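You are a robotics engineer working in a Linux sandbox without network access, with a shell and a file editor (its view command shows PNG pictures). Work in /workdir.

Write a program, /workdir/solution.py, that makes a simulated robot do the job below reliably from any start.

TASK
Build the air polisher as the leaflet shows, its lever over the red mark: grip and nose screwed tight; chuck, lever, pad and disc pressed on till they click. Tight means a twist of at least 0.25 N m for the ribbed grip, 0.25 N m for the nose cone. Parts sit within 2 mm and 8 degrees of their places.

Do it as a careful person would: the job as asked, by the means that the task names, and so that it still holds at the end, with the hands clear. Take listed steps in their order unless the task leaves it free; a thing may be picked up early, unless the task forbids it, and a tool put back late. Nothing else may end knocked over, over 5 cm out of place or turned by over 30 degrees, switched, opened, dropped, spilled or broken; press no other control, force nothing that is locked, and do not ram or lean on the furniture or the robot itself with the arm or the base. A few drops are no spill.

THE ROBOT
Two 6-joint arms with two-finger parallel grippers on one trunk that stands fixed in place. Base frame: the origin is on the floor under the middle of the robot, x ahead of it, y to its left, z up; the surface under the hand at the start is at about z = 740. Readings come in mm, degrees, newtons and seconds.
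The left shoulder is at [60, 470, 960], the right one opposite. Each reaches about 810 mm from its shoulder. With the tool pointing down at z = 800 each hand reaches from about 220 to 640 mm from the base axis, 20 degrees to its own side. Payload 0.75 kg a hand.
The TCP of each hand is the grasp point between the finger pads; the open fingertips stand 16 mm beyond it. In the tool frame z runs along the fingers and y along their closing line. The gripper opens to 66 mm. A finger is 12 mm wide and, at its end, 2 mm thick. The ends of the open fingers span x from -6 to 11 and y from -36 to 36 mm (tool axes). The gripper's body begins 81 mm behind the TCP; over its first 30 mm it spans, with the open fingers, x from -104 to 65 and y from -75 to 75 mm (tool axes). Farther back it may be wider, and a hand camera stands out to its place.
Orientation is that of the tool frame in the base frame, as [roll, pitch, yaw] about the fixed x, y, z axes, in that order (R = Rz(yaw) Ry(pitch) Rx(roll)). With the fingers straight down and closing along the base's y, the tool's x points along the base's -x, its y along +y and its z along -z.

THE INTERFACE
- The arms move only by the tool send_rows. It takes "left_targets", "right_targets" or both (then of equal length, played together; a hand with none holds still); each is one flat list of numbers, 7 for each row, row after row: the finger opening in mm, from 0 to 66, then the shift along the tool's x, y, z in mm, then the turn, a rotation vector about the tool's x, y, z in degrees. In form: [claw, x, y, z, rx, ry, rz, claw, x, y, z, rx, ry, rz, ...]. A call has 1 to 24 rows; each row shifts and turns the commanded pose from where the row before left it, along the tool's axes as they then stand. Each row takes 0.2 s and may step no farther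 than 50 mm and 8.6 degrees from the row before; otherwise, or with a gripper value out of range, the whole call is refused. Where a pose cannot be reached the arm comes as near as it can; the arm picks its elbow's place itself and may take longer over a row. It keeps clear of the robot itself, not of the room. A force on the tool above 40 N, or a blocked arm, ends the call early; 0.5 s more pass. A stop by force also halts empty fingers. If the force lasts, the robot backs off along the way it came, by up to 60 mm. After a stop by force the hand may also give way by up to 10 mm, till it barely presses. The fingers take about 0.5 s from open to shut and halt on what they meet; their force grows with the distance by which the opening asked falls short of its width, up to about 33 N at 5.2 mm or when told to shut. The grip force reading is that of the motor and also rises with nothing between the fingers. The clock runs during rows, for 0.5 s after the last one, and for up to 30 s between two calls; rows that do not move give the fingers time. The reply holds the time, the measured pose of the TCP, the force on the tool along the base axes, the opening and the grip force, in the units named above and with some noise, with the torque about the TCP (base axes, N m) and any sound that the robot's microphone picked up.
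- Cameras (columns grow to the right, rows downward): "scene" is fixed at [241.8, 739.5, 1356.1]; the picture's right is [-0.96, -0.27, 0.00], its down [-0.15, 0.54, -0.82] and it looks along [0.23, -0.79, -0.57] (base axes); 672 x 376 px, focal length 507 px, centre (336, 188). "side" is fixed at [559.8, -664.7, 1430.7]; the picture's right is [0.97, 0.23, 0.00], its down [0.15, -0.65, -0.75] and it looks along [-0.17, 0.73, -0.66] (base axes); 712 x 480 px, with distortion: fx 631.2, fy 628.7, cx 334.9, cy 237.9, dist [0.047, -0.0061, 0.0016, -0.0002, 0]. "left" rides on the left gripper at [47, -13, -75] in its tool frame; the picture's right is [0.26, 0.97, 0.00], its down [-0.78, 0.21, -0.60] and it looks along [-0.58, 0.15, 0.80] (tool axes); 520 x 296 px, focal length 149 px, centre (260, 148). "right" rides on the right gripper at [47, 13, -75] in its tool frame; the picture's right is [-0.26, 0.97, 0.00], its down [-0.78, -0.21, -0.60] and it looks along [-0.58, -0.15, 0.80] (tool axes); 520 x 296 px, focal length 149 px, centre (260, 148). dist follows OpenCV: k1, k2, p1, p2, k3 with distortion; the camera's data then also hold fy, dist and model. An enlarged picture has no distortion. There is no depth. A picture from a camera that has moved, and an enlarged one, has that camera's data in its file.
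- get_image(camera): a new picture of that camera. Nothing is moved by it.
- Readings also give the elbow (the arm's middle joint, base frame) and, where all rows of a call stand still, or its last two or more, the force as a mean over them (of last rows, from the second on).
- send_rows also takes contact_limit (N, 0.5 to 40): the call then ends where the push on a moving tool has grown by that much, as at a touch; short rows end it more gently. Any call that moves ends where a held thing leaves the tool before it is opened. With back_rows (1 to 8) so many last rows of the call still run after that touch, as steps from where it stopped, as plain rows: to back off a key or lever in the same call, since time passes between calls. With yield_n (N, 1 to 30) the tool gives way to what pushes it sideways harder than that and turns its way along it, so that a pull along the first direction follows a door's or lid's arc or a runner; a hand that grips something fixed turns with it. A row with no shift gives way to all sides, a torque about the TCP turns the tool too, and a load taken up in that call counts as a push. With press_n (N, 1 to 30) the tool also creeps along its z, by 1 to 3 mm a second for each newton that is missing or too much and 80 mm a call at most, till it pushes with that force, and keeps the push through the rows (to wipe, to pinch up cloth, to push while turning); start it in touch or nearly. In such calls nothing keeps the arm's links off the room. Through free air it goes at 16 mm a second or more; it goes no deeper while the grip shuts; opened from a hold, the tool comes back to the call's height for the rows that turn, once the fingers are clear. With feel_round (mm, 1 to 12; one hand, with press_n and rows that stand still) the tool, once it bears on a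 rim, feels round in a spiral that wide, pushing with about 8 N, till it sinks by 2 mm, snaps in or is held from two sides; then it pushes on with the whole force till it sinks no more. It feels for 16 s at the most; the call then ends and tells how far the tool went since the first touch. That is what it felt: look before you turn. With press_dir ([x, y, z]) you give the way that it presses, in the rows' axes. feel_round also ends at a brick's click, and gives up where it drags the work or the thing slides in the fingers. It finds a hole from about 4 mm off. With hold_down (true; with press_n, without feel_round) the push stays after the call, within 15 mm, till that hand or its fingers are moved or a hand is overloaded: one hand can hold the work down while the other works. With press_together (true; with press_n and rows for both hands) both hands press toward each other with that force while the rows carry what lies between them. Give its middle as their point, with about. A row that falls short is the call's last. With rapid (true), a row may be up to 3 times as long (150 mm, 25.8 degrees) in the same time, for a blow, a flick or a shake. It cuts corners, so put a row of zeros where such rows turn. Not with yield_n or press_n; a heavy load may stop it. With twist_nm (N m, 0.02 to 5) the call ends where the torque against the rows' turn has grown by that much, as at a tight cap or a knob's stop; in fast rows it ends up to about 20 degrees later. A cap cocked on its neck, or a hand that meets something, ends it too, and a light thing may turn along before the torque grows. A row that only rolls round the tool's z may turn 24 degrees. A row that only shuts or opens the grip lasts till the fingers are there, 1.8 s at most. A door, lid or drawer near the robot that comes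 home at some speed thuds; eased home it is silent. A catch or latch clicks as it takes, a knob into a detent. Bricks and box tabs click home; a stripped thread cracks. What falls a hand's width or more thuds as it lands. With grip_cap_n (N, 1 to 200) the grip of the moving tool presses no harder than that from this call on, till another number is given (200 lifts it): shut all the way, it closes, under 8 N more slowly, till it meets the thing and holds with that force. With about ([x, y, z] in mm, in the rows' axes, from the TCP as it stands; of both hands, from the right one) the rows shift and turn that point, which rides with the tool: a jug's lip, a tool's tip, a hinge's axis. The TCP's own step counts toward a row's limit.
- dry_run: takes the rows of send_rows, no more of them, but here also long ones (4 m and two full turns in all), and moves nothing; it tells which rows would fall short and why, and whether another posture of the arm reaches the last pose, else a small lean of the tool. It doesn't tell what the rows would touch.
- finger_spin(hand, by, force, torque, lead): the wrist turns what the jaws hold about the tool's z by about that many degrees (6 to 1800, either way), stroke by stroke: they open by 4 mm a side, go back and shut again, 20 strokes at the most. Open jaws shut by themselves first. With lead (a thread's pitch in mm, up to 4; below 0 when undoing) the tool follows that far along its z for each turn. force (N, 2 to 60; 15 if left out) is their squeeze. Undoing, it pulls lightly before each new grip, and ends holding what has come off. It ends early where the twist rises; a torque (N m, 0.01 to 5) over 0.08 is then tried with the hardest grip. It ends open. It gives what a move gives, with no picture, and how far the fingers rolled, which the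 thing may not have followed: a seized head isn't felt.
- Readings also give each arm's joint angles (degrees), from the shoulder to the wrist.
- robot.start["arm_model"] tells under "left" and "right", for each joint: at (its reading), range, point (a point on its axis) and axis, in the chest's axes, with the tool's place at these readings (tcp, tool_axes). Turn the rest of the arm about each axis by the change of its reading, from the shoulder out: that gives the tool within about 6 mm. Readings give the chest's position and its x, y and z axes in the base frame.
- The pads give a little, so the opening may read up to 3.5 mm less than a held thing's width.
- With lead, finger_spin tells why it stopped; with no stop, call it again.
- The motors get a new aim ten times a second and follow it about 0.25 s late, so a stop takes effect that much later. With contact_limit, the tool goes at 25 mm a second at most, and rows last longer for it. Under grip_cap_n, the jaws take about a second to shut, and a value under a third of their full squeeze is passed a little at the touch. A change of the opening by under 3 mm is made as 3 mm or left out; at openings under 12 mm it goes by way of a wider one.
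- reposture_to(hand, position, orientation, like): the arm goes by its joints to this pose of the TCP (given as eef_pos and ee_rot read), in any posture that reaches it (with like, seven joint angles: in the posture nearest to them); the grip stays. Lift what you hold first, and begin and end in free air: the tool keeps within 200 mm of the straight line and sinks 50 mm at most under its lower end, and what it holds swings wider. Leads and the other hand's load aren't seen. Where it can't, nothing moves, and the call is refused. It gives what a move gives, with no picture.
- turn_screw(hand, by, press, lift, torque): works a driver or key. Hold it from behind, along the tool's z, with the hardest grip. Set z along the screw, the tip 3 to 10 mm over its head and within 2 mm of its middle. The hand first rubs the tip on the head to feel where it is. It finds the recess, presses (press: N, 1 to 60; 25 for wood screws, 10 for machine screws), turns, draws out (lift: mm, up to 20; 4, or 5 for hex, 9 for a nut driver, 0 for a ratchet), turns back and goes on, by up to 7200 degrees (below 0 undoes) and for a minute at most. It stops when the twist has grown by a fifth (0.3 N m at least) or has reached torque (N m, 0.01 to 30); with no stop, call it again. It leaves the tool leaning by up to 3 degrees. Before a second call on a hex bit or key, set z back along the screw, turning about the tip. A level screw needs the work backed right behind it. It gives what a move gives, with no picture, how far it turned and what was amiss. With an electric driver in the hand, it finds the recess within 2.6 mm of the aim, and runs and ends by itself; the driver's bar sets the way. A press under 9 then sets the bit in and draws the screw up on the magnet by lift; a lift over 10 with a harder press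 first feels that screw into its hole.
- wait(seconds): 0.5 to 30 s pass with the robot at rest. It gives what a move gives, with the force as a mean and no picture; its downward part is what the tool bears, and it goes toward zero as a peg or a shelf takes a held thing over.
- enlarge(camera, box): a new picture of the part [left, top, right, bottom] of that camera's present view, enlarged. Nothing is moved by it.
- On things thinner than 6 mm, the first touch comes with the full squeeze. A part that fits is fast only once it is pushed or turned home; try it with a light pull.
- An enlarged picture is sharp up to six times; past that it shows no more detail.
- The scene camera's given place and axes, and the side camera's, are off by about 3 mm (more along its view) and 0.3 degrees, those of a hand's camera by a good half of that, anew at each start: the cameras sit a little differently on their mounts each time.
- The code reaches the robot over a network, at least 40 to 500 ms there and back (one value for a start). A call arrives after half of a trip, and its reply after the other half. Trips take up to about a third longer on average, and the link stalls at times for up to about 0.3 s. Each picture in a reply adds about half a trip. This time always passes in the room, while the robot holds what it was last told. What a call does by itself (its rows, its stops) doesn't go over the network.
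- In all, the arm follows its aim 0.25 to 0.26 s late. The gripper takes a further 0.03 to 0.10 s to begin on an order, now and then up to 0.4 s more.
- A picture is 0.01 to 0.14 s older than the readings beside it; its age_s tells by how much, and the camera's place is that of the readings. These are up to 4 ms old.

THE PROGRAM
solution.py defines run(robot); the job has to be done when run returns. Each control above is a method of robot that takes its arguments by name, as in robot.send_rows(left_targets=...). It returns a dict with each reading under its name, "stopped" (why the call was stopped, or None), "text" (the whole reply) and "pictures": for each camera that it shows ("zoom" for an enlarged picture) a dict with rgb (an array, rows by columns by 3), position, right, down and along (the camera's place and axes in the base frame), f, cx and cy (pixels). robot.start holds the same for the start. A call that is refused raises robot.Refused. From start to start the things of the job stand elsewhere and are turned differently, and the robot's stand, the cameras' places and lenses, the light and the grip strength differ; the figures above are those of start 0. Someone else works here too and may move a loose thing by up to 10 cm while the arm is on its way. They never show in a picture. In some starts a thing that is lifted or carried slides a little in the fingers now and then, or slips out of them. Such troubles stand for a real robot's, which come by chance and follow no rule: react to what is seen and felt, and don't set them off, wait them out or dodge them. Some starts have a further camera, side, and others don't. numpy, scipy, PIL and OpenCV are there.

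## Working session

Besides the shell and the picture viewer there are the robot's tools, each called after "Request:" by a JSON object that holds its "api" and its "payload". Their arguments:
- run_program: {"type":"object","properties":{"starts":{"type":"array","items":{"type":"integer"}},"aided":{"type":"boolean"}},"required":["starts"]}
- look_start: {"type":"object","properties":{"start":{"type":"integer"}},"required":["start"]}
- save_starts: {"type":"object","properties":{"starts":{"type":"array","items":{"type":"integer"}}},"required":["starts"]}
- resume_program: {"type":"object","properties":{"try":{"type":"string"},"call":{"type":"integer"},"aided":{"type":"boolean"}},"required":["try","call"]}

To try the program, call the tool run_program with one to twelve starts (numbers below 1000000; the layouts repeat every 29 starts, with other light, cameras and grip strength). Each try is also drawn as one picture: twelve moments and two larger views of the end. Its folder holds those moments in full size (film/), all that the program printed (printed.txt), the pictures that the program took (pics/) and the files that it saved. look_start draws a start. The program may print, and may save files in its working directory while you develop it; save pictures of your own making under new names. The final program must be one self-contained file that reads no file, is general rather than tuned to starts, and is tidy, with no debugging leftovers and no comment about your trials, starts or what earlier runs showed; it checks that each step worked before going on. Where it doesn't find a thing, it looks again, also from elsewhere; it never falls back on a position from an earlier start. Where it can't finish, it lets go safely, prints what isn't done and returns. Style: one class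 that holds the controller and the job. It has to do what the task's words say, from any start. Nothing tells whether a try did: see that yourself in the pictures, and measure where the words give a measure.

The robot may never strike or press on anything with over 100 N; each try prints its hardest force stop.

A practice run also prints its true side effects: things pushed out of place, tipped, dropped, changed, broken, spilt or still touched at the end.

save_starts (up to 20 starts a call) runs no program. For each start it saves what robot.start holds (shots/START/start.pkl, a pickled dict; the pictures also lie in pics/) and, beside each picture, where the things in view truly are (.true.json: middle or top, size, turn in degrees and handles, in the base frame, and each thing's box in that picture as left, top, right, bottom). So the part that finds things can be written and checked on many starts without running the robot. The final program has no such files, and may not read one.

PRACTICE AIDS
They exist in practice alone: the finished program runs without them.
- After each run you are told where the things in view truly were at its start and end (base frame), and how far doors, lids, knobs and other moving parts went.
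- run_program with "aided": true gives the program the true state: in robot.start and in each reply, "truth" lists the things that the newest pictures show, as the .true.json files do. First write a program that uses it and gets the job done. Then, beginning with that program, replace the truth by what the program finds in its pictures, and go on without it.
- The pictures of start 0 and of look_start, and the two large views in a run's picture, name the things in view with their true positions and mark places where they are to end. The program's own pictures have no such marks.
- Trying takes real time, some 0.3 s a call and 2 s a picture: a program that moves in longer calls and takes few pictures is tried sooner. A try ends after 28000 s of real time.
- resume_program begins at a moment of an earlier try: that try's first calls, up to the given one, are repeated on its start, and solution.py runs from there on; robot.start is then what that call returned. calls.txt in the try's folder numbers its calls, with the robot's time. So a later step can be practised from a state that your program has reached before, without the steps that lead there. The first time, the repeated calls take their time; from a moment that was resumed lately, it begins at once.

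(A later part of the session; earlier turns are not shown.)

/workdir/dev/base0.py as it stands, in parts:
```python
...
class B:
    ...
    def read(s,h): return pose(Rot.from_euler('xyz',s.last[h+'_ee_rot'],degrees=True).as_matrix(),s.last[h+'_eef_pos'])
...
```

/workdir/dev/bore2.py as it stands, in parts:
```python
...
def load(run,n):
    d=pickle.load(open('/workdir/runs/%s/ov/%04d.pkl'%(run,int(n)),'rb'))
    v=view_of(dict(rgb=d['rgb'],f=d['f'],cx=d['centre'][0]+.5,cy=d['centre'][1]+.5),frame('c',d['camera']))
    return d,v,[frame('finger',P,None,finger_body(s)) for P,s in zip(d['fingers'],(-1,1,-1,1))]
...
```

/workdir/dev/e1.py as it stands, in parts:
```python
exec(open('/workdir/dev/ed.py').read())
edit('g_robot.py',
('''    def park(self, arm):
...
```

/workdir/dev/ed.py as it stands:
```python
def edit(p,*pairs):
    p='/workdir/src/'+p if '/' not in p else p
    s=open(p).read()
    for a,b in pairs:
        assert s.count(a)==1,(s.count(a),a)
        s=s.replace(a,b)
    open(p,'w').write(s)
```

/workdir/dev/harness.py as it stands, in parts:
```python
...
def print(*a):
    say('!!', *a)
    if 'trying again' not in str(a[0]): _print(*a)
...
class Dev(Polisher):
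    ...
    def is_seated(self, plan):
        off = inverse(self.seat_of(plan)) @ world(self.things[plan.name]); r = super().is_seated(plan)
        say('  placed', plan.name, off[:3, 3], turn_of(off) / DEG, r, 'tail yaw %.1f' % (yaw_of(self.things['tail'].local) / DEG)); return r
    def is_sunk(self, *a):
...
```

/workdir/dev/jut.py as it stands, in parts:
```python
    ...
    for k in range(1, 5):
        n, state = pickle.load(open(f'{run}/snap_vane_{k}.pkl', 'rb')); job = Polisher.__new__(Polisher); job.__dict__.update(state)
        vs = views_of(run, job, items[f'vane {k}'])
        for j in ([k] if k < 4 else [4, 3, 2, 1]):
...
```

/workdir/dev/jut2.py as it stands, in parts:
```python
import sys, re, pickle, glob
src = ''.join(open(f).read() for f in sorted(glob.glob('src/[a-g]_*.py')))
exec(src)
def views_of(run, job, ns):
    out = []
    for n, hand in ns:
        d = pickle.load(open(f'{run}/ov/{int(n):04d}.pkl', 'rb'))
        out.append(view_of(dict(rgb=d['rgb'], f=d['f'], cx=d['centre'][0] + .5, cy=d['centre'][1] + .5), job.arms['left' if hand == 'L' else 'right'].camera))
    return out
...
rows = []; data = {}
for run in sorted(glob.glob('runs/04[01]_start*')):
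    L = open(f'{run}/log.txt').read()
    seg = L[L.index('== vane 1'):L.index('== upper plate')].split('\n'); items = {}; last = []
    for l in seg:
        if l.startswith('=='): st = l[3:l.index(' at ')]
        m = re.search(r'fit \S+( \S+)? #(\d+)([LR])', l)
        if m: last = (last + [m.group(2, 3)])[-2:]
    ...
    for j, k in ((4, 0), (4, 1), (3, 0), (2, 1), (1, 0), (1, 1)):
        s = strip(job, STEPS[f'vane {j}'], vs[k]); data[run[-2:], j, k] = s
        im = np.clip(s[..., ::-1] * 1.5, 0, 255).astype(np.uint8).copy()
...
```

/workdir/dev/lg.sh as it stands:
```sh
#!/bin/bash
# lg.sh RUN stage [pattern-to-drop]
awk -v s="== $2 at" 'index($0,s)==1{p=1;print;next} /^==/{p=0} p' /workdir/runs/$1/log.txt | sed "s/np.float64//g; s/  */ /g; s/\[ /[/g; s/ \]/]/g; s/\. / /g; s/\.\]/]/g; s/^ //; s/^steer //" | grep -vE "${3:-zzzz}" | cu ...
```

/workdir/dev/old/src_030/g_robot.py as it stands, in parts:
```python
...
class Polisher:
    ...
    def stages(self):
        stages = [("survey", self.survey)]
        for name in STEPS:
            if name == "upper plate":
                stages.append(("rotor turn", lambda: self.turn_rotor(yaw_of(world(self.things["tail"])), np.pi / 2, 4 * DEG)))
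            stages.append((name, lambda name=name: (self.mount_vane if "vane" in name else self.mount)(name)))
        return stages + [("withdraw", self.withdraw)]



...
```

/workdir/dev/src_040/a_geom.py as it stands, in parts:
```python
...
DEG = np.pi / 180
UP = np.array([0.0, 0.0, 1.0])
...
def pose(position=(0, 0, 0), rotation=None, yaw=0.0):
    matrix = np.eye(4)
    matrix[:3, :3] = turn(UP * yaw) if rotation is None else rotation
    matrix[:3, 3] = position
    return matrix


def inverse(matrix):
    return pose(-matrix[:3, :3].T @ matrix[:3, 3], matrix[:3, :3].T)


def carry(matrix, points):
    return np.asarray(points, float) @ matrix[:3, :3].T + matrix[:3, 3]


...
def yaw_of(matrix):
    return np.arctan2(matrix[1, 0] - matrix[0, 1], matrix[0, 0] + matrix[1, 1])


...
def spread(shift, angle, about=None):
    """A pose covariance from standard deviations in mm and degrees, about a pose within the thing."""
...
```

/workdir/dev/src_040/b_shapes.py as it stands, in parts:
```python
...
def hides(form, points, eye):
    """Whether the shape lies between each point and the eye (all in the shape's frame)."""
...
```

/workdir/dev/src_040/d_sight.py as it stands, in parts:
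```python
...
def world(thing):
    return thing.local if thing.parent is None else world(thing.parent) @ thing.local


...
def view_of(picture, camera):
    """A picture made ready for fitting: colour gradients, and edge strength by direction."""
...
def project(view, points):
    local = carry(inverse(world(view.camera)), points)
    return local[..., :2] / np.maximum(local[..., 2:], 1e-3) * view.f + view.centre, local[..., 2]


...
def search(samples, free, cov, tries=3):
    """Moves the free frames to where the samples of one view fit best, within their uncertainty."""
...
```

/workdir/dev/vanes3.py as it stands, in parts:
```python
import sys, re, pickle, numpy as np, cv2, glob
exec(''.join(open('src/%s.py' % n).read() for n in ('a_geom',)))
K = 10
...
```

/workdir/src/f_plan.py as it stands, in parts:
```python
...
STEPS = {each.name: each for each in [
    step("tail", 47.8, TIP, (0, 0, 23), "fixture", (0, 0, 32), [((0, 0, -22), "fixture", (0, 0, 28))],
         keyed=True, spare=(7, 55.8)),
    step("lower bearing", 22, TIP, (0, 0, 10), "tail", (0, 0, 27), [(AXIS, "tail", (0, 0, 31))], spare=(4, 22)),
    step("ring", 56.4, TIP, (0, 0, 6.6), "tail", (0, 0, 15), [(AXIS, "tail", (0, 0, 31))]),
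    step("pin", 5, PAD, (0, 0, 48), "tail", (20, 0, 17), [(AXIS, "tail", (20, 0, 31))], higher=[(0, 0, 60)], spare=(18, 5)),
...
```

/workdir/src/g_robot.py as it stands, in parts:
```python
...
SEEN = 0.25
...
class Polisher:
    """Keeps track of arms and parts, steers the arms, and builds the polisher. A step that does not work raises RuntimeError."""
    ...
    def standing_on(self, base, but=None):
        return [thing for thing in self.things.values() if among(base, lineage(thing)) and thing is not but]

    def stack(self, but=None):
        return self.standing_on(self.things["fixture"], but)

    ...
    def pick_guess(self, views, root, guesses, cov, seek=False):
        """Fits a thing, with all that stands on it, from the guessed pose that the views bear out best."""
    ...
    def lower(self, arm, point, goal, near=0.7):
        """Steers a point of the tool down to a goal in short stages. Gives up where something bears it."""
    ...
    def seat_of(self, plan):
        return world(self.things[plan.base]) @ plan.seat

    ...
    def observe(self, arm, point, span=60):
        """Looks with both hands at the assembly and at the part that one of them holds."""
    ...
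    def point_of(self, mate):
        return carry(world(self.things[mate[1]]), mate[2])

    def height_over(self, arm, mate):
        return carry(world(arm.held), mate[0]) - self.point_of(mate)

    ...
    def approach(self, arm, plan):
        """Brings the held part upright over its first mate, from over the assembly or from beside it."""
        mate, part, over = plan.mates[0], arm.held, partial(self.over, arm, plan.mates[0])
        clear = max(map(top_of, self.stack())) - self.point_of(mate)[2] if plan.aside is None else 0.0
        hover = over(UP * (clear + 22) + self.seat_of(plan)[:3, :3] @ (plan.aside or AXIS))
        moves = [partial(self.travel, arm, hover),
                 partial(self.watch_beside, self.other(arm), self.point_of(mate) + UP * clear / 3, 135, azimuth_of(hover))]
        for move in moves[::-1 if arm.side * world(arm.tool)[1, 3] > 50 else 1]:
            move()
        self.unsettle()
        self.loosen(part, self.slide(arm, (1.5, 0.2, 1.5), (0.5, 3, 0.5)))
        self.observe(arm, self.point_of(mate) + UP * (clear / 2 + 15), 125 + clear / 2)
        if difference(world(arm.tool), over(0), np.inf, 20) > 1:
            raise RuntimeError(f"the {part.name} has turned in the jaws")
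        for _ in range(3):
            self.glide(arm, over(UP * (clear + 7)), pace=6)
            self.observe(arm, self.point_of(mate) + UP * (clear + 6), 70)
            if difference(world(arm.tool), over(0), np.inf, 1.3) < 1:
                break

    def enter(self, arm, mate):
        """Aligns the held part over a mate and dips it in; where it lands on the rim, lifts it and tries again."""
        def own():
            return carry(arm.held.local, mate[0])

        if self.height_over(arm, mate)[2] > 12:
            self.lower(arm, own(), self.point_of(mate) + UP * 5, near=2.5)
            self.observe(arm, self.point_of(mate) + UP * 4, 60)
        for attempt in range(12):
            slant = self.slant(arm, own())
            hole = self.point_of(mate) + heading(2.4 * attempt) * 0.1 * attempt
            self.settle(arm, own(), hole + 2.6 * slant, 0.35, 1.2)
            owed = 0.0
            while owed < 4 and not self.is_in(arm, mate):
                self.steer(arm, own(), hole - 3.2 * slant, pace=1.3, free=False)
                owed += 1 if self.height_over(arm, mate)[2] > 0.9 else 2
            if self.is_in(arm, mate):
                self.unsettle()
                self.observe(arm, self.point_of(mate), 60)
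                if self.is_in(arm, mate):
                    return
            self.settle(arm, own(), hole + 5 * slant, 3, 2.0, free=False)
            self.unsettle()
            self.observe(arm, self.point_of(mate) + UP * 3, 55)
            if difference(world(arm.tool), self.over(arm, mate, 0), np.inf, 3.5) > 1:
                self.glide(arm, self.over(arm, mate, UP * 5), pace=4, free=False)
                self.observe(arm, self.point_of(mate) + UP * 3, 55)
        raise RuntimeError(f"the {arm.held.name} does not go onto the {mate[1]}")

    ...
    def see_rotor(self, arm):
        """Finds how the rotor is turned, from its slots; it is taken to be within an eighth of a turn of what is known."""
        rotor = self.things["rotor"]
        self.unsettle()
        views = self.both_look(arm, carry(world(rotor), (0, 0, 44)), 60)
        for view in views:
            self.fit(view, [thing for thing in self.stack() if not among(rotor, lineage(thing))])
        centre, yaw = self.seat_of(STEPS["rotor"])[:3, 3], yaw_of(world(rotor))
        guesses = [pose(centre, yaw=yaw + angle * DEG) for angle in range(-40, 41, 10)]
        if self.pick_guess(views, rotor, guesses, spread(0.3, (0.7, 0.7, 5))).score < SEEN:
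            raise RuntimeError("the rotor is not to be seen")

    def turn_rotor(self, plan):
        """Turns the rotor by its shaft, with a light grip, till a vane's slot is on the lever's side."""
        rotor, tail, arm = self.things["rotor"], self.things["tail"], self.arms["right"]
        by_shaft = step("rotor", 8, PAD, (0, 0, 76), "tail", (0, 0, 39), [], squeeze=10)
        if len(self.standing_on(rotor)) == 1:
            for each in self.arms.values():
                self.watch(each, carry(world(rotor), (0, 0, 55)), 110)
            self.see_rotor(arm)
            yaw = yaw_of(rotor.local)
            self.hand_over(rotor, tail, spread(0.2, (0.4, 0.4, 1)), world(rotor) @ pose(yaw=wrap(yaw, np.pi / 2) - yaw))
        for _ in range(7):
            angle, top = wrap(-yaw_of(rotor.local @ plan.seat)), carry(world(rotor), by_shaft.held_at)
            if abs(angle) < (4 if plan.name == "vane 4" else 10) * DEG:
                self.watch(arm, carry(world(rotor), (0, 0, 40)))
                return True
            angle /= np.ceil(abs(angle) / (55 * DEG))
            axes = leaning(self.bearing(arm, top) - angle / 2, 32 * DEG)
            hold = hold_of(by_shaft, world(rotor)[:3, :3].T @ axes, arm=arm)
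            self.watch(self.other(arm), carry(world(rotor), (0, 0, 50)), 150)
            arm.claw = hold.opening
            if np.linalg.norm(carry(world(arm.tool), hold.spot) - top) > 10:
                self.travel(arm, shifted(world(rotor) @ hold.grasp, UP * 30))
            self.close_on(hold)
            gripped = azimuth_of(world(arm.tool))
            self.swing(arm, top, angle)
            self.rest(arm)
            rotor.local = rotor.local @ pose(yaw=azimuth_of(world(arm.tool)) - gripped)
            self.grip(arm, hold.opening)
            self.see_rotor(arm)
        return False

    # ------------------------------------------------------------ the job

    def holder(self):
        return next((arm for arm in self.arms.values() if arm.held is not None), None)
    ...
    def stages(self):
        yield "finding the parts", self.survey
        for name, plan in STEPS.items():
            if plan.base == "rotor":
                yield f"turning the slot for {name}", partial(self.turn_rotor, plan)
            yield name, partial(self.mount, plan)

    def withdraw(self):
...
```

View /workdir/dev/m1.png

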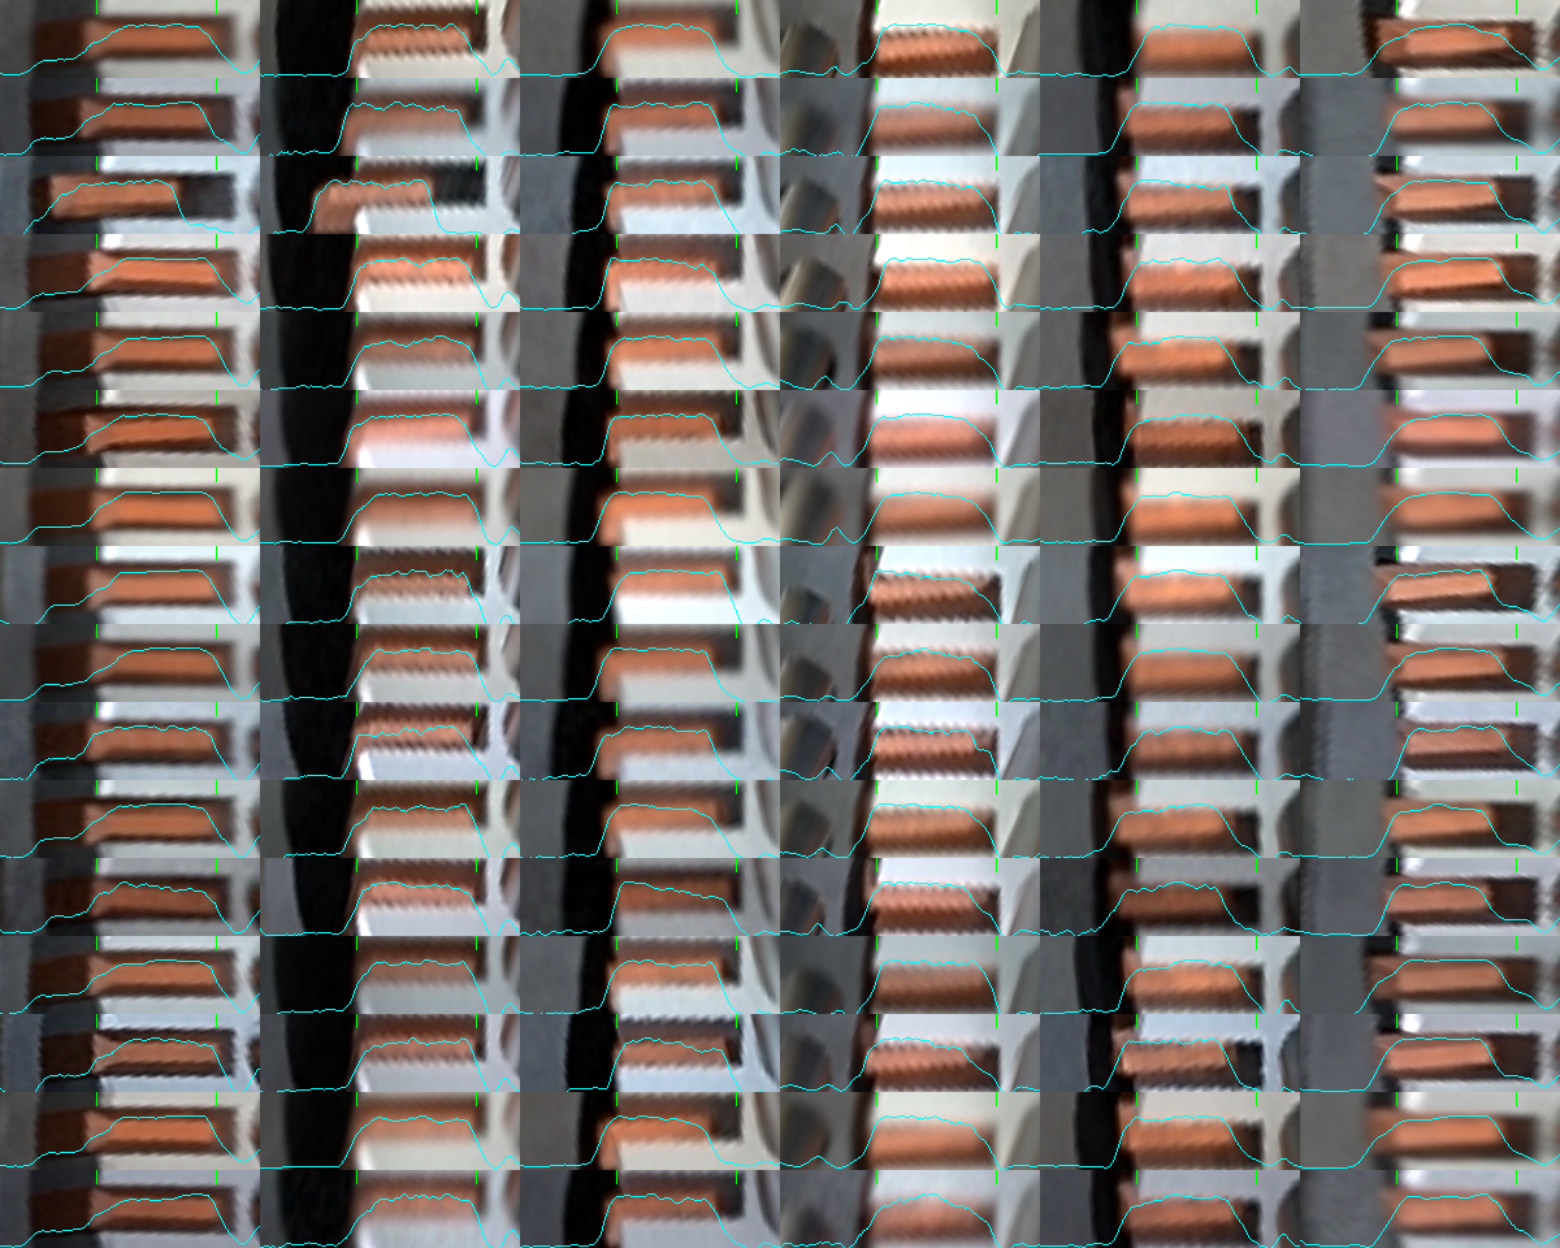

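```bash
cd /workdir && cat dev/ed.py && python - <<'E'
exec(open('dev/ed.py').read())
edit('g_robot.py',
('''        centre, yaw = self.seat_of(STEPS["rotor"])[:3, 3], yaw_of(world(rotor))
        guesses = [pose(centre, yaw=yaw + angle * DEG) for angle in range(-40, 41, 10)]
        if self.pick_guess(views, rotor, guesses, spread(0.3, (0.7, 0.7, 5))).score < SEEN:
            raise RuntimeError("the rotor is not to be seen")
''', '''        centre, yaw = self.seat_of(STEPS["rotor"])[:3, 3], yaw_of(world(rotor))
        guesses = [pose(centre, yaw=yaw + angle * DEG) for angle in range(-40, 41, 10)]
        if self.pick_guess(views, rotor, guesses, spread(0.3, (0.7, 0.7, 5))).score < SEEN:
            raise RuntimeError("the rotor is not to be seen")
        return views
'''),
('''(4 if plan.name == "vane 4" else 10) * DEG''', '''(4 if len(self.standing_on(rotor)) > 3 else 10) * DEG'''),
('''            self.see_rotor(arm)
        return False

''', '''            self.see_rotor(arm)
        return False

    def jut_of(self, plan, views):
        """By how much a vane stands out of its slot, from the middle of its red top in the views that show it."""
        rotor, ticks, juts = self.things["rotor"], np.arange(-12, 5.5, 0.25), []
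        for view in views:
            points, back = carry(self.seat_of(plan), list(product(ticks, (-0.7, 0, 0.7), [39.3]))), inverse(world(rotor))
            if not hides(rotor.form, carry(back, points + UP * 1.5), carry(back, world(view.camera)[:3, 3])).any():
                pixels = np.float32(project(view, points)[0]).reshape(-1, 3, 2)
                red = (cv2.remap(np.float32(view.rgb), pixels, None, cv2.INTER_LINEAR) @ (1, -1, 0)).max(axis=1)
                juts.append(-np.median(ticks[red >= red.min() + 0.6 * np.ptp(red)]))
        return np.mean(juts or 0.0)

    def push_vanes_in(self):
        """Turns a vane that stands out of the rotor to the narrow side of the bore, which pushes it in."""
        vanes = [plan for plan in STEPS.values() if plan.base == "rotor"]
        for limit in np.linspace(1.5, 2.3, 5):
            views = self.see_rotor(self.arms["right"])
            juts = [self.jut_of(plan, views) for plan in vanes]
            if max(juts) < limit:
                return True
            if not self.turn_rotor(vanes[np.argmax(juts) - 2]):
                break
        return False

'''),
('''            yield name, partial(self.mount, plan)
''', '''            if name == "upper plate":
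                yield "pushing the vanes in", self.push_vanes_in
            yield name, partial(self.mount, plan)
'''))
E
cat > dev/jut3.py <<'E'
import sys, re, pickle, glob
src = ''.join(open(f).read() for f in sorted(glob.glob('src/[a-g]_*.py')))
exec(src)
def views_of(run, job, ns):
    out = []
    for n, hand in ns:
        d = pickle.load(open(f'{run}/ov/{int(n):04d}.pkl', 'rb'))
        out.append(view_of(dict(rgb=d['rgb'], f=d['f'], cx=d['centre'][0] + .5, cy=d['centre'][1] + .5), job.arms['left' if hand == 'L' else 'right'].camera))
    return out
for run in sorted(glob.glob('runs/04[01]_start*')):
    L = open(f'{run}/log.txt').read()
    seg = L[L.index('== vane 1'):L.index('== upper plate')].split('\n'); items = {}; last = []
    for l in seg:
        if l.startswith('=='): st = l[3:l.index(' at ')]
        m = re.search(r'fit \S+( \S+)? #(\d+)([LR])', l)
        if m: last = (last + [m.group(2, 3)])[-2:]
        if 'sunk' in l: items[st] = list(last)
    line = run[-2:] + ' '
    for k in range(1, 5):
        n, state = pickle.load(open(f'{run}/snap_vane_{k}.pkl', 'rb')); job = Polisher.__new__(Polisher); job.__dict__.update(state)
        vs = views_of(run, job, items[f'vane {k}'])
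        if k == 4:
            job.both_look = lambda *a: vs
            job.see_rotor(None)
        for j in ([k] if k < 4 else [4, 3, 2, 1]):
            line += ' %d:' % j + ','.join('%4.1f' % job.jut_of(STEPS[f'vane {j}'], [v]) for v in vs)
        line += ' |'
    print(line, 'yaw %.1f' % (yaw_of(job.things['rotor'].local) / DEG))
E
python dev/jut3.py
```

```text
def edit(p,*pairs):
    p='/workdir/src/'+p if '/' not in p else p
    s=open(p).read()
    for a,b in pairs:
        assert s.count(a)==1,(s.count(a),a)
        s=s.replace(a,b)
    open(p,'w').write(s)
30  1:-0.1,-0.1 | 2: 0.0, 0.1 | 3: 0.0, 0.2 | 4: 0.4, 0.5 3: 1.4, 0.0 2: 0.0, 0.2 1: 0.1, 0.9 | yaw 92.4
32  1: 0.4, 0.2 | 2: 1.0, 1.2 | 3: 2.6, 2.9 | 4: 0.8, 1.0 3: 1.2, 0.0 2: 0.0, 0.6 1: 1.2, 1.0 | yaw 92.1
33  1: 0.9, 0.9 | 2: 1.9, 2.2 | 3: 0.0, 0.2 | 4: 3.1, 3.4 3: 1.2, 0.0 2: 0.0, 0.4 1: 1.2, 1.2 | yaw 91.6
34  1: 1.1, 1.6 | 2:-0.2, 0.1 | 3:-0.2,-0.1 | 4: 0.0, 0.1 3: 1.2, 0.0 2: 0.0,-0.1 1: 0.9, 0.9 | yaw 90.7
37  1: 0.0, 0.0 | 2: 1.1, 1.1 | 3: 0.9, 1.2 | 4:-0.2, 0.1 3: 1.0, 0.0 2: 0.0, 0.9 1: 1.8, 1.9 | yaw 90.0
40  1: 0.2, 0.2 | 2: 0.2, 0.5 | 3: 0.0, 0.1 | 4: 0.4, 0.5 3: 1.1, 0.0 2: 0.0, 0.5 1: 0.9, 0.6 | yaw 94.3
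41  1: 0.0,-0.1 | 2: 0.0, 0.1 | 3: 0.1, 0.5 | 4:-0.1, 0.0 3: 1.6, 0.0 2: 0.0, 0.4 1: 0.9, 0.8 | yaw 94.5
43  1: 0.0,-0.2 | 2: 1.5, 1.6 | 3: 0.1, 0.2 | 4: 0.1, 0.4 3: 0.4, 0.0 2: 0.0, 0.9 1: 1.5, 1.4 | yaw 88.2
31  1: 0.4, 0.4 | 2: 0.1, 0.0 | 3: 0.0,-0.1 | 4:-0.5,-0.2 3: 1.6, 0.0 2: 0.0, 0.4 1: 1.0, 0.6 | yaw 89.3
35  1: 0.5, 0.5 | 2: 0.6, 0.4 | 3: 1.1, 1.1 | 4: 0.4, 0.4 3: 1.6, 0.0 2: 0.0, 0.8 1: 0.8, 0.1 | yaw 94.4
36  1: 0.4, 0.9 | 2: 0.2, 0.0 | 3: 2.1, 2.1 | 4: 0.4, 0.1 3: 1.4, 0.0 2: 0.0, 0.8 1: 1.8, 1.2 | yaw 92.2
38  1: 0.1, 0.0 | 2: 0.0,-0.2 | 3: 0.0, 0.0 | 4: 0.2, 0.1 3: 0.4, 0.0 2: 0.0, 1.0 1: 2.0, 1.5 | yaw 91.8
44  1:-0.6,-0.1 | 2: 0.2, 0.1 | 3: 0.1, 0.0 | 4: 0.1,-0.1 3: 0.9, 0.0 2: 0.0, 0.2 1: 1.0, 1.0 | yaw 89.8
46  1: 0.0,-0.1 | 2: 0.2,-0.1 | 3: 0.4, 0.2 | 4:-0.1, 0.0 3: 0.4, 0.0 2: 0.0, 1.4 1: 1.8, 1.4 | yaw 91.3
69  1:-0.1,-0.1 | 2: 0.1, 0.0 | 3: 0.2, 0.2 | 4:-0.1, 0.1 3: 1.6, 0.0 2: 0.0, 0.8 1: 1.4, 1.1 | yaw 92.2
70  1: 5.0, 4.9 | 2: 1.1, 1.0 | 3:-0.2,-0.2 | 4:-0.1,-0.1 3: 1.1, 0.0 2: 0.0, 0.6 1: 1.1, 0.6 | yaw 91.9
```

```bash
cd /workdir && python - <<'E'
exec(open('dev/ed.py').read())
edit('g_robot.py', ('np.linspace(1.5, 2.3, 5)', 'np.linspace(1.7, 2.1, 5)'))
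E
dev/lg.sh 041_start46 "rotor" '^fit|^guess' 150 | head -90
```

```text
== rotor at call 225, time 337, real 345
hold left cost 1.0 lean 25 az -60 world-lean 25 at [0 0 66] spot [2.5 0 7] room 20 1s
travel #228 l [485 224 890] off [-1 -1 2] q [30 18 103 2 34 -3]
refit rotor #229L n=154 0.53 
refit rotor #231L n=225 0.55 
#232 l [-0.5 -1.7 6.7] -> [0 -1 -0.8] F [1.2, -0.8, 2.6]
#233 l [0 -1 -0.8] -> [-0.1 0.1 -1.5] F [0.5, -1.0, 1.6]
settle 2 calls [-0.12 0.08 -1.48]
#234 l [-0.1 0.1 1.5] -> [0.2 0.1 0.3] F [1.8, -1.1, 2.3]
settle 1 calls [0.19 0.09 0.33]
grip #235 l 0.0 7.0
#236 l [0 0 -18] -> [-0.5 0.5 -2] F [5.2, -2.6, -4.8]
travel #237 r [407 -95 902] off [-0 -0 3] q [47 19 100 -1 36 -2]
travel #239 l [498 5 965] off [-0 1 -4] q [48 46 41 -1 69 2]
refit pin+5 #240L n=249 0.49 
refit pin+5 #241R n=458 0.54 
refit rotor #240L n=214 0.54 #241R n=137 0.78 
SLID [1.38 -0.06 0.51] [-1.49 -4.24 -4.2]
refit pin+5 #243L n=442 0.55 
refit pin+5 #244R n=106 0.63 
refit rotor #243L n=354 0.58 #244R n=216 0.71 
enter lower bearing
#245 l [-0.3 -0.2 9] -> [1.7 -0.7 6.9] F [1.4, -0.9, 0.1]
refit pin+5 #246L n=876 0.52 
refit pin+5 #247R n=754 0.53 
refit rotor #246L n=139 0.53 #247R n=0 0.00 
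#249 l [1.2 -1.4 49.4] -> [5.5 -5.2 27.1] F [6.3, -7.5, 12.5]
#250 l [5.5 -5.2 27.1] -> [3.3 -2.7 21.7] F [5.1, -4.3, 16.2]
!! rotor: something holds the left hand back; trying again
travel #254 l [499 4 966] off [-2 1 -1] q [48 52 28 -0 79 1]
refit pin+5 #255L n=339 0.43 
refit pin+5 #256R n=459 0.50 
refit rotor #255L n=150 0.43 #256R n=106 0.48 ('kept0', [76, 40]) 
SLID [0.43 0.23 -0.39] [-0.16 -20.47 0.66]
!! rotor: the rotor has turned in the jaws; trying again
PASS ON
travel #259 r [300 -210 980] off [1 0 0] q [57 -9 120 -23 57 56]
refit rotor #260L n=135 0.42 ('kept0', [35, 29]) 
travel #262 l [300 0 833] off [1 0 2] q [65 32 91 -4 37 10]
#263 l [0.6 0.3 9] -> [1 0.8 -1.2] F [-0.5, 1.1, 0.2]
#264 l [1 0.8 2] -> [1.3 0.4 0.2] F [-0.7, 1.1, -0.5]
grip #266 l 23.0 23.0
grip #268 l 66.0 65.9
!! rotor: the rotor cannot be passed on; trying again
SEEK rotor [306 -4 790]
travel #271 l [300 210 980] off [1 -0 -0] q [58 -9 119 -23 54 59]
travel #272 r [268 -76 923] off [-0 -3 1] q [62 6 114 -1 34 -2]
travel #273 l [213 174 923] off [0 1 0] q [64 -13 137 -2 28 2]
refit left board+22 #274R n=565 0.59 
refit left board+22 #275L n=690 0.60 
travel #292 l [300 210 980] off [-1 1 0] q [58 -10 120 -23 54 59]
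FOUND [279.6 31.7 755.1] tilt 91 71s
hold left PASS cost 0.0 lean 90 az 17 world-lean 1 at [0 0 22] spot [2.5 0 7] room 20 4s
travel #293 r [300 -211 980] off [1 1 -1] q [57 -9 119 -23 57 55]
travel #295 l [292 15 811] off [2 -1 -0] q [64 41 75 -1 63 10]
refit rotor #296L n=227 0.37 
refit rotor #298L n=270 0.36 
#299 l [2.1 -1.4 6.9] -> [0.6 0.6 0.1] F [-1.6, 3.0, 1.3]
settle 1 calls [0.62 0.62 0.11]
#300 l [0.6 0.6 3.1] -> [-0.6 -0.1 0] F [-1.8, 2.3, 2.5]
#301 l [-0.6 -0.1 0] -> [0 -0.1 -0.3] F [-0.5, -0.1, 2.1]
settle 2 calls [0.03 -0.1 -0.3]
grip #302 l 0.0 29.2
#303 l [0 0 -18] -> [0.8 -1.4 0.8] F [-0.9, 2.9, -5.2]
PASS ON
refit rotor #304L n=216 0.36 ('kept0', [45, 36]) 
travel #307 l [324 48 1049] off [-1 1 -4] q [82 32 83 -86 96 -63]
travel #309 r [328 49 1160] off [0 0 -2] q [63 31 33 -2 84 0]
refit rotor #310L n=210 0.68 #311R n=138 0.55 
refit rotor #313R n=219 0.54 
#314 r [-1 -0.5 7.6] -> [-0.5 0.2 3.9] F [4.5, 9.6, 4.2]
#315 r [-0.5 0.2 3.9] -> [-0.4 0.1 -1.6] F [4.4, 9.6, 4.3]
settle 2 calls [-0.4 0.14 -1.61]
settle 0 calls [-0.36 0.02 0.59]
grip #316 r 0.0 7.0
grip #318 l 49.8 50.3
travel #322 l [300 210 980] off [-1 0 2] q [58 -10 119 -23 54 59]
PASSED
travel #323 l [405 103 902] off [-0 -0 2] q [48 18 101 -0 33 1]
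travel #324 r [496 3 966] off [1 -0 -4] q [47 39 58 -0 52 -3]
refit pin+5 #325R n=69 0.51 
refit pin+5 #326L n=450 0.47 
refit rotor #325R n=217 0.57 #326L n=137 0.64 
refit pin+5 #328R n=134 0.51 
refit pin+5 #329L n=102 0.63 
refit rotor #328R n=384 0.64 #329L n=168 0.61 
enter lower bearing
#330 r [0.7 1.8 9] -> [-0.2 -0.2 1.8] F [5.8, 6.6, -0.1]
#331 r [-0.2 -0.2 7.2] -> [0 0.3 0.6] F [4.8, 5.9, -0.7]
#332 r [0 0.3 7.6] -> [-0.5 0.8 -0.6] F [4.2, 3.8, -0.9]
```

```bash
cd /workdir && for s in 69 70 31 35 36 38 44 46; do echo "== $s"; awk '/^== lever/{p=1} p' runs/041_start$s/log.txt | grep -E "^==|placed|press|heard|SLID" | cut -c1-110 | sed 's/ at call.*//' | tr '\n' ';' | sed 's/;==/\n/g; s/  */ /g'; echo; done
```

```text
== 69
== lever; #1230 heard: snap; press 18 1 calls [ 0. -0.6 0.3] clicked True; placed lever [-0.18 0.59 2.46] [-1.14 -1.25 -0.24] False tail yaw -2.1
 chuck; #1275 heard: snap; press 18 4 calls [-1. -1.4 -1.8] clicked True; placed chuck [-0.51 -1.23 -0.11] [-0.22 0.93 -0.93] True tail yaw -2.1
 pad; press 0 1 calls [ 0. -0.1 0.1] clicked False; placed pad [-0.13 0.16 2.05] [-0.12 -0.54 8.98] True tail yaw -1.6; #1377 heard: snap; press 40 5 calls [0.3 0. 1.5] clicked True; placed pad [ 0. -0.12 0.86] [-0.18 -0.43 8.97] True tail yaw -1.6
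 disc; #1422 heard: snap; press 18 3 calls [ 1.1 -1.4 -0.8] clicked True; placed disc [ 0.05 -0.05 0.46] [ 0.33 0.17 -22.14] True tail yaw -1.2
 withdraw;
== 70
== lever; #1223 heard: snap; press 18 3 calls [ 0.2 -2.1 -2.8] clicked True; placed lever [-0.21 -0.32 1.7 ] [-1.59 -1.33 -0.9 ] True tail yaw -2.8
 chuck; #1269 heard: snap; press 18 4 calls [-1.1 -1.2 -3.2] clicked True; placed chuck [-0.57 -0.54 0.2 ] [ -0.41 0.38 -31.06] True tail yaw -2.7
 pad; press 0 1 calls [0.7 0.7 0.2] clicked False; placed pad [ 0.06 -0.07 2.11] [ 0.49 -0.7 30.98] True tail yaw -2.6; #1331 heard: snap; press 40 5 calls [ 0.4 -0.5 -1.1] clicked True; placed pad [ 0.01 -0.16 0.9 ] [ 0.26 -0.6 30.98] True tail yaw -2.6
 disc; #1377 heard: snap; press 18 3 calls [ 0.5 -1.9 -1.3] clicked True; placed disc [ 0.07 -0.08 0.49] [ 0.29 0.04 -42.03] True tail yaw -2.5
 withdraw;
== 31
== lever; #1171 heard: snap; press 18 4 calls [ 0.1 -1.7 -3.5] clicked True; placed lever [-0.59 0.55 1.83] [-2.18 -1.61 0.18] True tail yaw -2.5
 chuck; press 18 4 calls [0.6 0.5 1.1] clicked False; placed chuck [-0.15 -0.16 1.14] [ 0.04 0.58 -0.4 ] True tail yaw -2.3; #1249 heard: snap; press 40 6 calls [-0.1 -1.2 -0.9] clicked True; placed chuck [-0.71 -0.52 -0.16] [-0.42 1.18 -0.39] True tail yaw -2.2
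 pad; press 0 1 calls [ 0.2 -0.3 1.4] clicked False; placed pad [-0.24 -0.29 2.31] [ 0.59 -1.63 10.31] True tail yaw -2.2; #1324 heard: snap; press 40 6 calls [-0.4 -0.6 -1.3] clicked True; placed pad [-0.32 -0.23 1.07] [ 0.56 -1.78 10.31] True tail yaw -2.2
 disc; #1377 heard: snap; press 18 4 calls [ 0.8 -0.2 -1.4] clicked True; placed disc [ 0.07 -0. 0.44] [ -0.02 0.22 -13.2 ] True tail yaw -2.0
 withdraw;
== 35
== lever; #1135 heard: snap; press 18 3 calls [-2.5 -2.8 -5.3] clicked True; placed lever [-0.77 -0.51 1.15] [-0.26 -1.33 -0.94] True tail yaw -2.9
 chuck; press 18 4 calls [-0.1 -1.1 -0.8] clicked False; placed chuck [ 0.59 -0.39 1.59] [ 0.08 0.3 19.87] True tail yaw -2.6; #1203 heard: snap; press 40 4 calls [ 0.3 -1. -1.3] clicked True; placed chuck [ 0.54 -0.4 0.53] [ 0. 0.36 19.86] True tail yaw -2.7
 pad; press 0 1 calls [0.6 0.3 0.4] clicked False; placed pad [-0.23 -0.02 1.97] [-0.17 -0.67 19.61] True tail yaw -2.5; #1268 heard: snap; press 40 4 calls [-0.1 -0.2 -0.3] clicked True; placed pad [-0.02 -0.09 0.83] [-0.23 -0.48 19.61] True tail yaw -2.5
 disc; #1313 heard: snap; press 18 4 calls [-0.8 -0.4 -1.4] clicked True; placed disc [0.02 0.03 0.48] [ 0.2 0.03 -10.55] True tail yaw -2.4
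 withdraw;
== 36
== lever; #1201 heard: snap; press 18 1 calls [ 0.8 -1.6 0.7] clicked True; placed lever [-0.6 -0.12 3.47] [-0.88 -3.6 -0.32] False tail yaw -2.8
 chuck; #1244 heard: snap; press 18 3 calls [ 0.1 -0.2 -1.6] clicked True; placed chuck [-0.02 -0.98 -0.02] [ 0.5 1.2 37.99] True tail yaw -2.7
 pad; press 0 1 calls [ 0.2 0.2 -0.1] clicked False; placed pad [-0.04 0.01 2.21] [-0.82 -1.1 -0.14] True tail yaw -2.6; #1307 heard: snap; press 40 6 calls [ 0.2 -0.3 0.8] clicked True; placed pad [-0.35 0.06 1.02] [-0.82 -1. -0.14] True tail yaw -2.6
 disc; #1346 heard: snap; press 18 3 calls [-0.3 -0.5 -1.5] clicked True; placed disc [ 0.03 -0.09 0.4 ] [0.22 0.13 9.45] True tail yaw -2.5
 withdraw;
== 38
== lever; press 18 4 calls [ 0. -1.9 -3.5] clicked False; placed lever [0.33 0.41 4.41] [-0.27 -0.11 -0.91] False tail yaw -3.2; #1230 heard: snap; press 18 2 calls [-0.3 -0.3 -0.4] clicked True; placed lever [0.37 0.6 2.41] [-0.48 0.06 -1.84] False tail yaw -0.3
 chuck; #1279 heard: snap; press 18 3 calls [ 0.4 0.3 -0.9] clicked True; placed chuck [1.06 0.21 0.3 ] [ -0.08 0.22 -12.09] True tail yaw -0.1
 pad; SLID [ 0.29 -0.08 0.38] [-1.49 -5.38 0.85]; press 0 1 calls [0.2 0.1 0.1] clicked False; placed pad [-0. -0.41 1.96] [ 0.64 -0.75 33.18] True tail yaw -0.1; #1343 heard: snap; press 40 4 calls [-1.4 -1.4 -0.4] clicked True; placed pad [-0.05 -0.22 0.78] [ 0.39 -0.67 33.19] True tail yaw -0.2
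 disc; #1377 heard: snap; press 18 3 calls [-0.8 -1.2 -1.5] clicked True; placed disc [ 0.01 -0.06 0.45] [ 0.12 0.29 -15.05] True tail yaw -0.1
 withdraw;
== 44
== lever; #1269 heard: snap; press 18 3 calls [-0.8 -2. -3.4] clicked True; placed lever [-0.28 0.59 1.39] [-1.81 -0.76 -1.21] True tail yaw -2.9
 chuck; #1312 heard: snap; press 18 2 calls [-0.9 -1.2 -1.1] clicked True; placed chuck [-0.74 -0.31 0.28] [ 0.18 0.58 51.14] True tail yaw -2.8
 pad; press 0 1 calls [0. 0. 0.1] clicked False; placed pad [-0.06 -0.07 1.97] [ -0.24 -0.48 -30.36] True tail yaw -2.7; #1377 heard: snap; press 40 4 calls [ 0.2 -0.3 -1.4] clicked True; placed pad [-0.1 -0.1 0.81] [ -0.26 -0.49 -30.35] True tail yaw -2.7
 disc; #1414 heard: snap; press 18 4 calls [-0.8 -0.7 -1.1] clicked True; placed disc [-0.01 0.01 0.47] [ 0.27 0.04 48.23] True tail yaw -2.5
 withdraw;
== 46
== lever; #1289 heard: snap; press 18 2 calls [ 0. -0.8 -1.6] clicked True; placed lever [-0.25 1.05 0.97] [-1.01 -1.64 -0.4 ] True tail yaw -3.0
 chuck; press 18 4 calls [-0.2 -0.3 -0.3] clicked False; placed chuck [-0.07 -0.07 1.47] [ 0.13 0.22 -21.47] True tail yaw -2.7; #1355 heard: snap; press 40 5 calls [-0.3 -1. -0.8] clicked True; placed chuck [-0.21 -0.1 0.42] [ 0. 0.14 -21.48] True tail yaw -2.7
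 pad; press 0 1 calls [-0. -0. 0.8] clicked False; placed pad [0.5 0.14 1.87] [ 0.3 -0.26 11.29] True tail yaw -2.6; #1418 heard: snap; press 40 5 calls [-0.8 -1. -0.8] clicked True; placed pad [ 0.21 -0.03 0.69] [ 0.31 -0.27 11.29] True tail yaw -2.6
 disc; #1452 heard: snap; press 18 4 calls [-0.3 -0.5 -1. ] clicked True; placed disc [ 0.03 -0.01 0.47] [ 0.2 0.43 38.36] True tail yaw -2.5
 withdraw;
```

```bash
cd /workdir && python - <<'E'
exec(open('dev/ed.py').read())
edit('g_robot.py', ('''        if self.height_over(arm, mate)[2] > 12:
            self.lower(arm, own(), self.point_of(mate) + UP * 5, near=2.5)
            self.observe(arm, self.point_of(mate) + UP * 4, 60)
''', '''        for _ in range(3):
            if self.height_over(arm, mate)[2] > 12:
                self.lower(arm, own(), self.point_of(mate) + UP * 5, near=2.5)
                self.observe(arm, carry(world(arm.held), mate[0]), 60)
'''))
E
python - <<'E'
import json,glob
for f in sorted(glob.glob('/workdir/shots/[012]/pics/*side.true.json'))+sorted(glob.glob('/workdir/shots/[012]/pics/*right.true.json')):
    for t in json.load(open(f))['things']:
        if t['name'] in('paddle lever','vane'): print(f[-40:],t)
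E
cat > dev/lev3.py <<'E'
import sys, re, pickle, numpy as np, cv2, glob
exec(''.join(open('src/%s.py' % n).read() for n in ('a_geom',)))
K = 4
def tile(run, n, label):
    d = pickle.load(open(f'{run}/ov/{int(n):04d}.pkl', 'rb'))
    T = d['things']['tail'][1]
    g = np.stack(np.meshgrid(np.linspace(15, -15, 30 * K), np.linspace(95, 5, 90 * K)), -1).reshape(-1, 2)
    x = -36 - 2 - 8.8 * np.clip((g[:, 1] - 32) / 50.7, 0, 1)
    P = carry(T, np.c_[x, g[:, 0], g[:, 1]])
    loc = carry(inverse(d['camera']), P); px = (loc[:, :2] / loc[:, 2:] * d['f'] + d['centre']).reshape(90 * K, 30 * K, 2).astype(np.float32)
    im = cv2.remap(np.ascontiguousarray(d['rgb'][..., ::-1]), px[..., 0], px[..., 1], cv2.INTER_CUBIC)
    im = np.clip(im * 1.8, 0, 255).astype(np.uint8)
    for z in (15, 82.7): cv2.line(im, (0, int((95 - z) * K)), (25, int((95 - z) * K)), (0, 255, 0)); cv2.line(im, (95, int((95 - z) * K)), (120, int((95 - z) * K)), (0, 255, 0))
    cv2.putText(im, label, (3, 12), 0, .4, (0, 255, 255)); return im
rows = []
for run in sorted(glob.glob('runs/041_start*')):
    L = open(f'{run}/log.txt').read()
    seg = L[L.index('== lever'):L.index('== chuck')]
    m = re.findall(r'guess lever #(\d+)[LR] n=\d+ \S+ #(\d+)', seg)[-1]
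    rows.append(np.vstack([tile(run, n, run[-2:] + ' ' + n) for n in m]))
cv2.imwrite('dev/m1.png', cv2.resize(np.hstack(rows), None, fx=1.5, fy=1.5))
E
python dev/lev3.py
```

```text
/workdir/shots/0/pics/000_side.true.json {'name': 'vane', 'centre': [379.0, 117.0, 765.0], 'size': [9.0, 3.0, 39.0], 'yaw': -92.0, 'tilt': 0, 'foot_top_z': [745.0, 784.0], 'box': [333, 207, 336, 224]}
/workdir/shots/0/pics/000_side.true.json {'name': 'vane', 'centre': [415.0, 116.0, 765.0], 'size': [9.0, 3.0, 39.0], 'yaw': -92.0, 'tilt': 0, 'foot_top_z': [745.0, 784.0], 'box': [354, 210, 358, 227]}
/workdir/shots/0/pics/000_side.true.json {'name': 'vane', 'centre': [451.0, 115.0, 765.0], 'size': [9.0, 3.0, 39.0], 'yaw': -92.0, 'tilt': 0, 'foot_top_z': [745.0, 784.0], 'box': [375, 214, 380, 231]}
/workdir/shots/0/pics/000_side.true.json {'name': 'vane', 'centre': [487.0, 114.0, 765.0], 'size': [9.0, 3.0, 39.0], 'yaw': -92.0, 'tilt': 0, 'foot_top_z': [745.0, 784.0], 'box': [397, 218, 402, 235]}
/workdir/shots/1/pics/000_side.true.json {'name': 'vane', 'centre': [376.0, 99.0, 765.0], 'size': [9.0, 3.0, 39.0], 'yaw': -81.0, 'tilt': 0, 'foot_top_z': [745.0, 784.0], 'box': [342, 279, 346, 293]}
/workdir/shots/1/pics/000_side.true.json {'name': 'vane', 'centre': [412.0, 105.0, 765.0], 'size': [9.0, 3.0, 39.0], 'yaw': -81.0, 'tilt': 0, 'foot_top_z': [745.0, 784.0], 'box': [326, 288, 331, 303]}
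/workdir/shots/1/pics/000_side.true.json {'name': 'vane', 'centre': [447.0, 110.0, 765.0], 'size': [9.0, 3.0, 39.0], 'yaw': -81.0, 'tilt': 0, 'foot_top_z': [745.0, 784.0], 'box': [310, 297, 315, 311]}
/workdir/shots/1/pics/000_side.true.json {'name': 'vane', 'centre': [483.0, 116.0, 765.0], 'size': [9.0, 3.0, 39.0], 'yaw': -81.0, 'tilt': 0, 'foot_top_z': [745.0, 784.0], 'box': [293, 307, 299, 320]}
/workdir/shots/2/pics/000_side.true.json {'name': 'vane', 'centre': [446.0, 133.0, 765.0], 'size': [9.0, 3.0, 39.0], 'yaw': -93.0, 'tilt': 0, 'foot_top_z': [745.0, 784.0], 'box': [342, 307, 345, 321]}
/workdir/shots/2/pics/000_side.true.json {'name': 'vane', 'centre': [482.0, 131.0, 765.0], 'size': [9.0, 3.0, 39.0], 'yaw': -93.0, 'tilt': 0, 'foot_top_z': [745.0, 784.0], 'box': [322, 313, 326, 328]}
/workdir/shots/2/pics/000_side.true.json {'name': 'vane', 'centre': [518.0, 130.0, 765.0], 'size': [9.0, 3.0, 39.0], 'yaw': -93.0, 'tilt': 0, 'foot_top_z': [745.0, 784.0], 'box': [302, 320, 306, 334]}
/workdir/shots/2/pics/000_side.true.json {'name': 'vane', 'centre': [554.0, 128.0, 765.0], 'size': [9.0, 3.0, 39.0], 'yaw': -93.0, 'tilt': 0, 'foot_top_z': [745.0, 784.0], 'box': [282, 325, 287, 341]}
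workdir/shots/0/pics/000_right.true.json {'name': 'vane', 'centre': [379.0, 117.0, 765.0], 'size': [9.0, 3.0, 39.0], 'yaw': -92.0, 'tilt': 0, 'foot_top_z': [745.0, 784.0], 'box': [357, 83, 368, 89]}
workdir/shots/0/pics/000_right.true.json {'name': 'vane', 'centre': [415.0, 116.0, 765.0], 'size': [9.0, 3.0, 39.0], 'yaw': -92.0, 'tilt': 0, 'foot_top_z': [745.0, 784.0]}
workdir/shots/0/pics/000_right.true.json {'name': 'vane', 'centre': [451.0, 115.0, 765.0], 'size': [9.0, 3.0, 39.0], 'yaw': -92.0, 'tilt': 0, 'foot_top_z': [745.0, 784.0]}
workdir/shots/0/pics/000_right.true.json {'name': 'vane', 'centre': [487.0, 114.0, 765.0], 'size': [9.0, 3.0, 39.0], 'yaw': -92.0, 'tilt': 0, 'foot_top_z': [745.0, 784.0]}
workdir/shots/1/pics/000_right.true.json {'name': 'vane', 'centre': [376.0, 99.0, 765.0], 'size': [9.0, 3.0, 39.0], 'yaw': -81.0, 'tilt': 0, 'foot_top_z': [745.0, 784.0], 'box': [364, 78, 375, 84]}
workdir/shots/1/pics/000_right.true.json {'name': 'vane', 'centre': [412.0, 105.0, 765.0], 'size': [9.0, 3.0, 39.0], 'yaw': -81.0, 'tilt': 0, 'foot_top_z': [745.0, 784.0], 'box': [364, 92, 375, 99]}
workdir/shots/1/pics/000_right.true.json {'name': 'vane', 'centre': [447.0, 110.0, 765.0], 'size': [9.0, 3.0, 39.0], 'yaw': -81.0, 'tilt': 0, 'foot_top_z': [745.0, 784.0]}
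workdir/shots/1/pics/000_right.true.json {'name': 'vane', 'centre': [483.0, 116.0, 765.0], 'size': [9.0, 3.0, 39.0], 'yaw': -81.0, 'tilt': 0, 'foot_top_z': [745.0, 784.0]}
workdir/shots/2/pics/000_right.true.json {'name': 'vane', 'centre': [446.0, 133.0, 765.0], 'size': [9.0, 3.0, 39.0], 'yaw': -93.0, 'tilt': 0, 'foot_top_z': [745.0, 784.0], 'box': [370, 89, 382, 94]}
workdir/shots/2/pics/000_right.true.json {'name': 'vane', 'centre': [482.0, 131.0, 765.0], 'size': [9.0, 3.0, 39.0], 'yaw': -93.0, 'tilt': 0, 'foot_top_z': [745.0, 784.0]}
workdir/shots/2/pics/000_right.true.json {'name': 'vane', 'centre': [518.0, 130.0, 765.0], 'size': [9.0, 3.0, 39.0], 'yaw': -93.0, 'tilt': 0, 'foot_top_z': [745.0, 784.0]}
workdir/shots/2/pics/000_right.true.json {'name': 'vane', 'centre': [554.0, 128.0, 765.0], 'size': [9.0, 3.0, 39.0], 'yaw': -93.0, 'tilt': 0, 'foot_top_z': [745.0, 784.0]}
```

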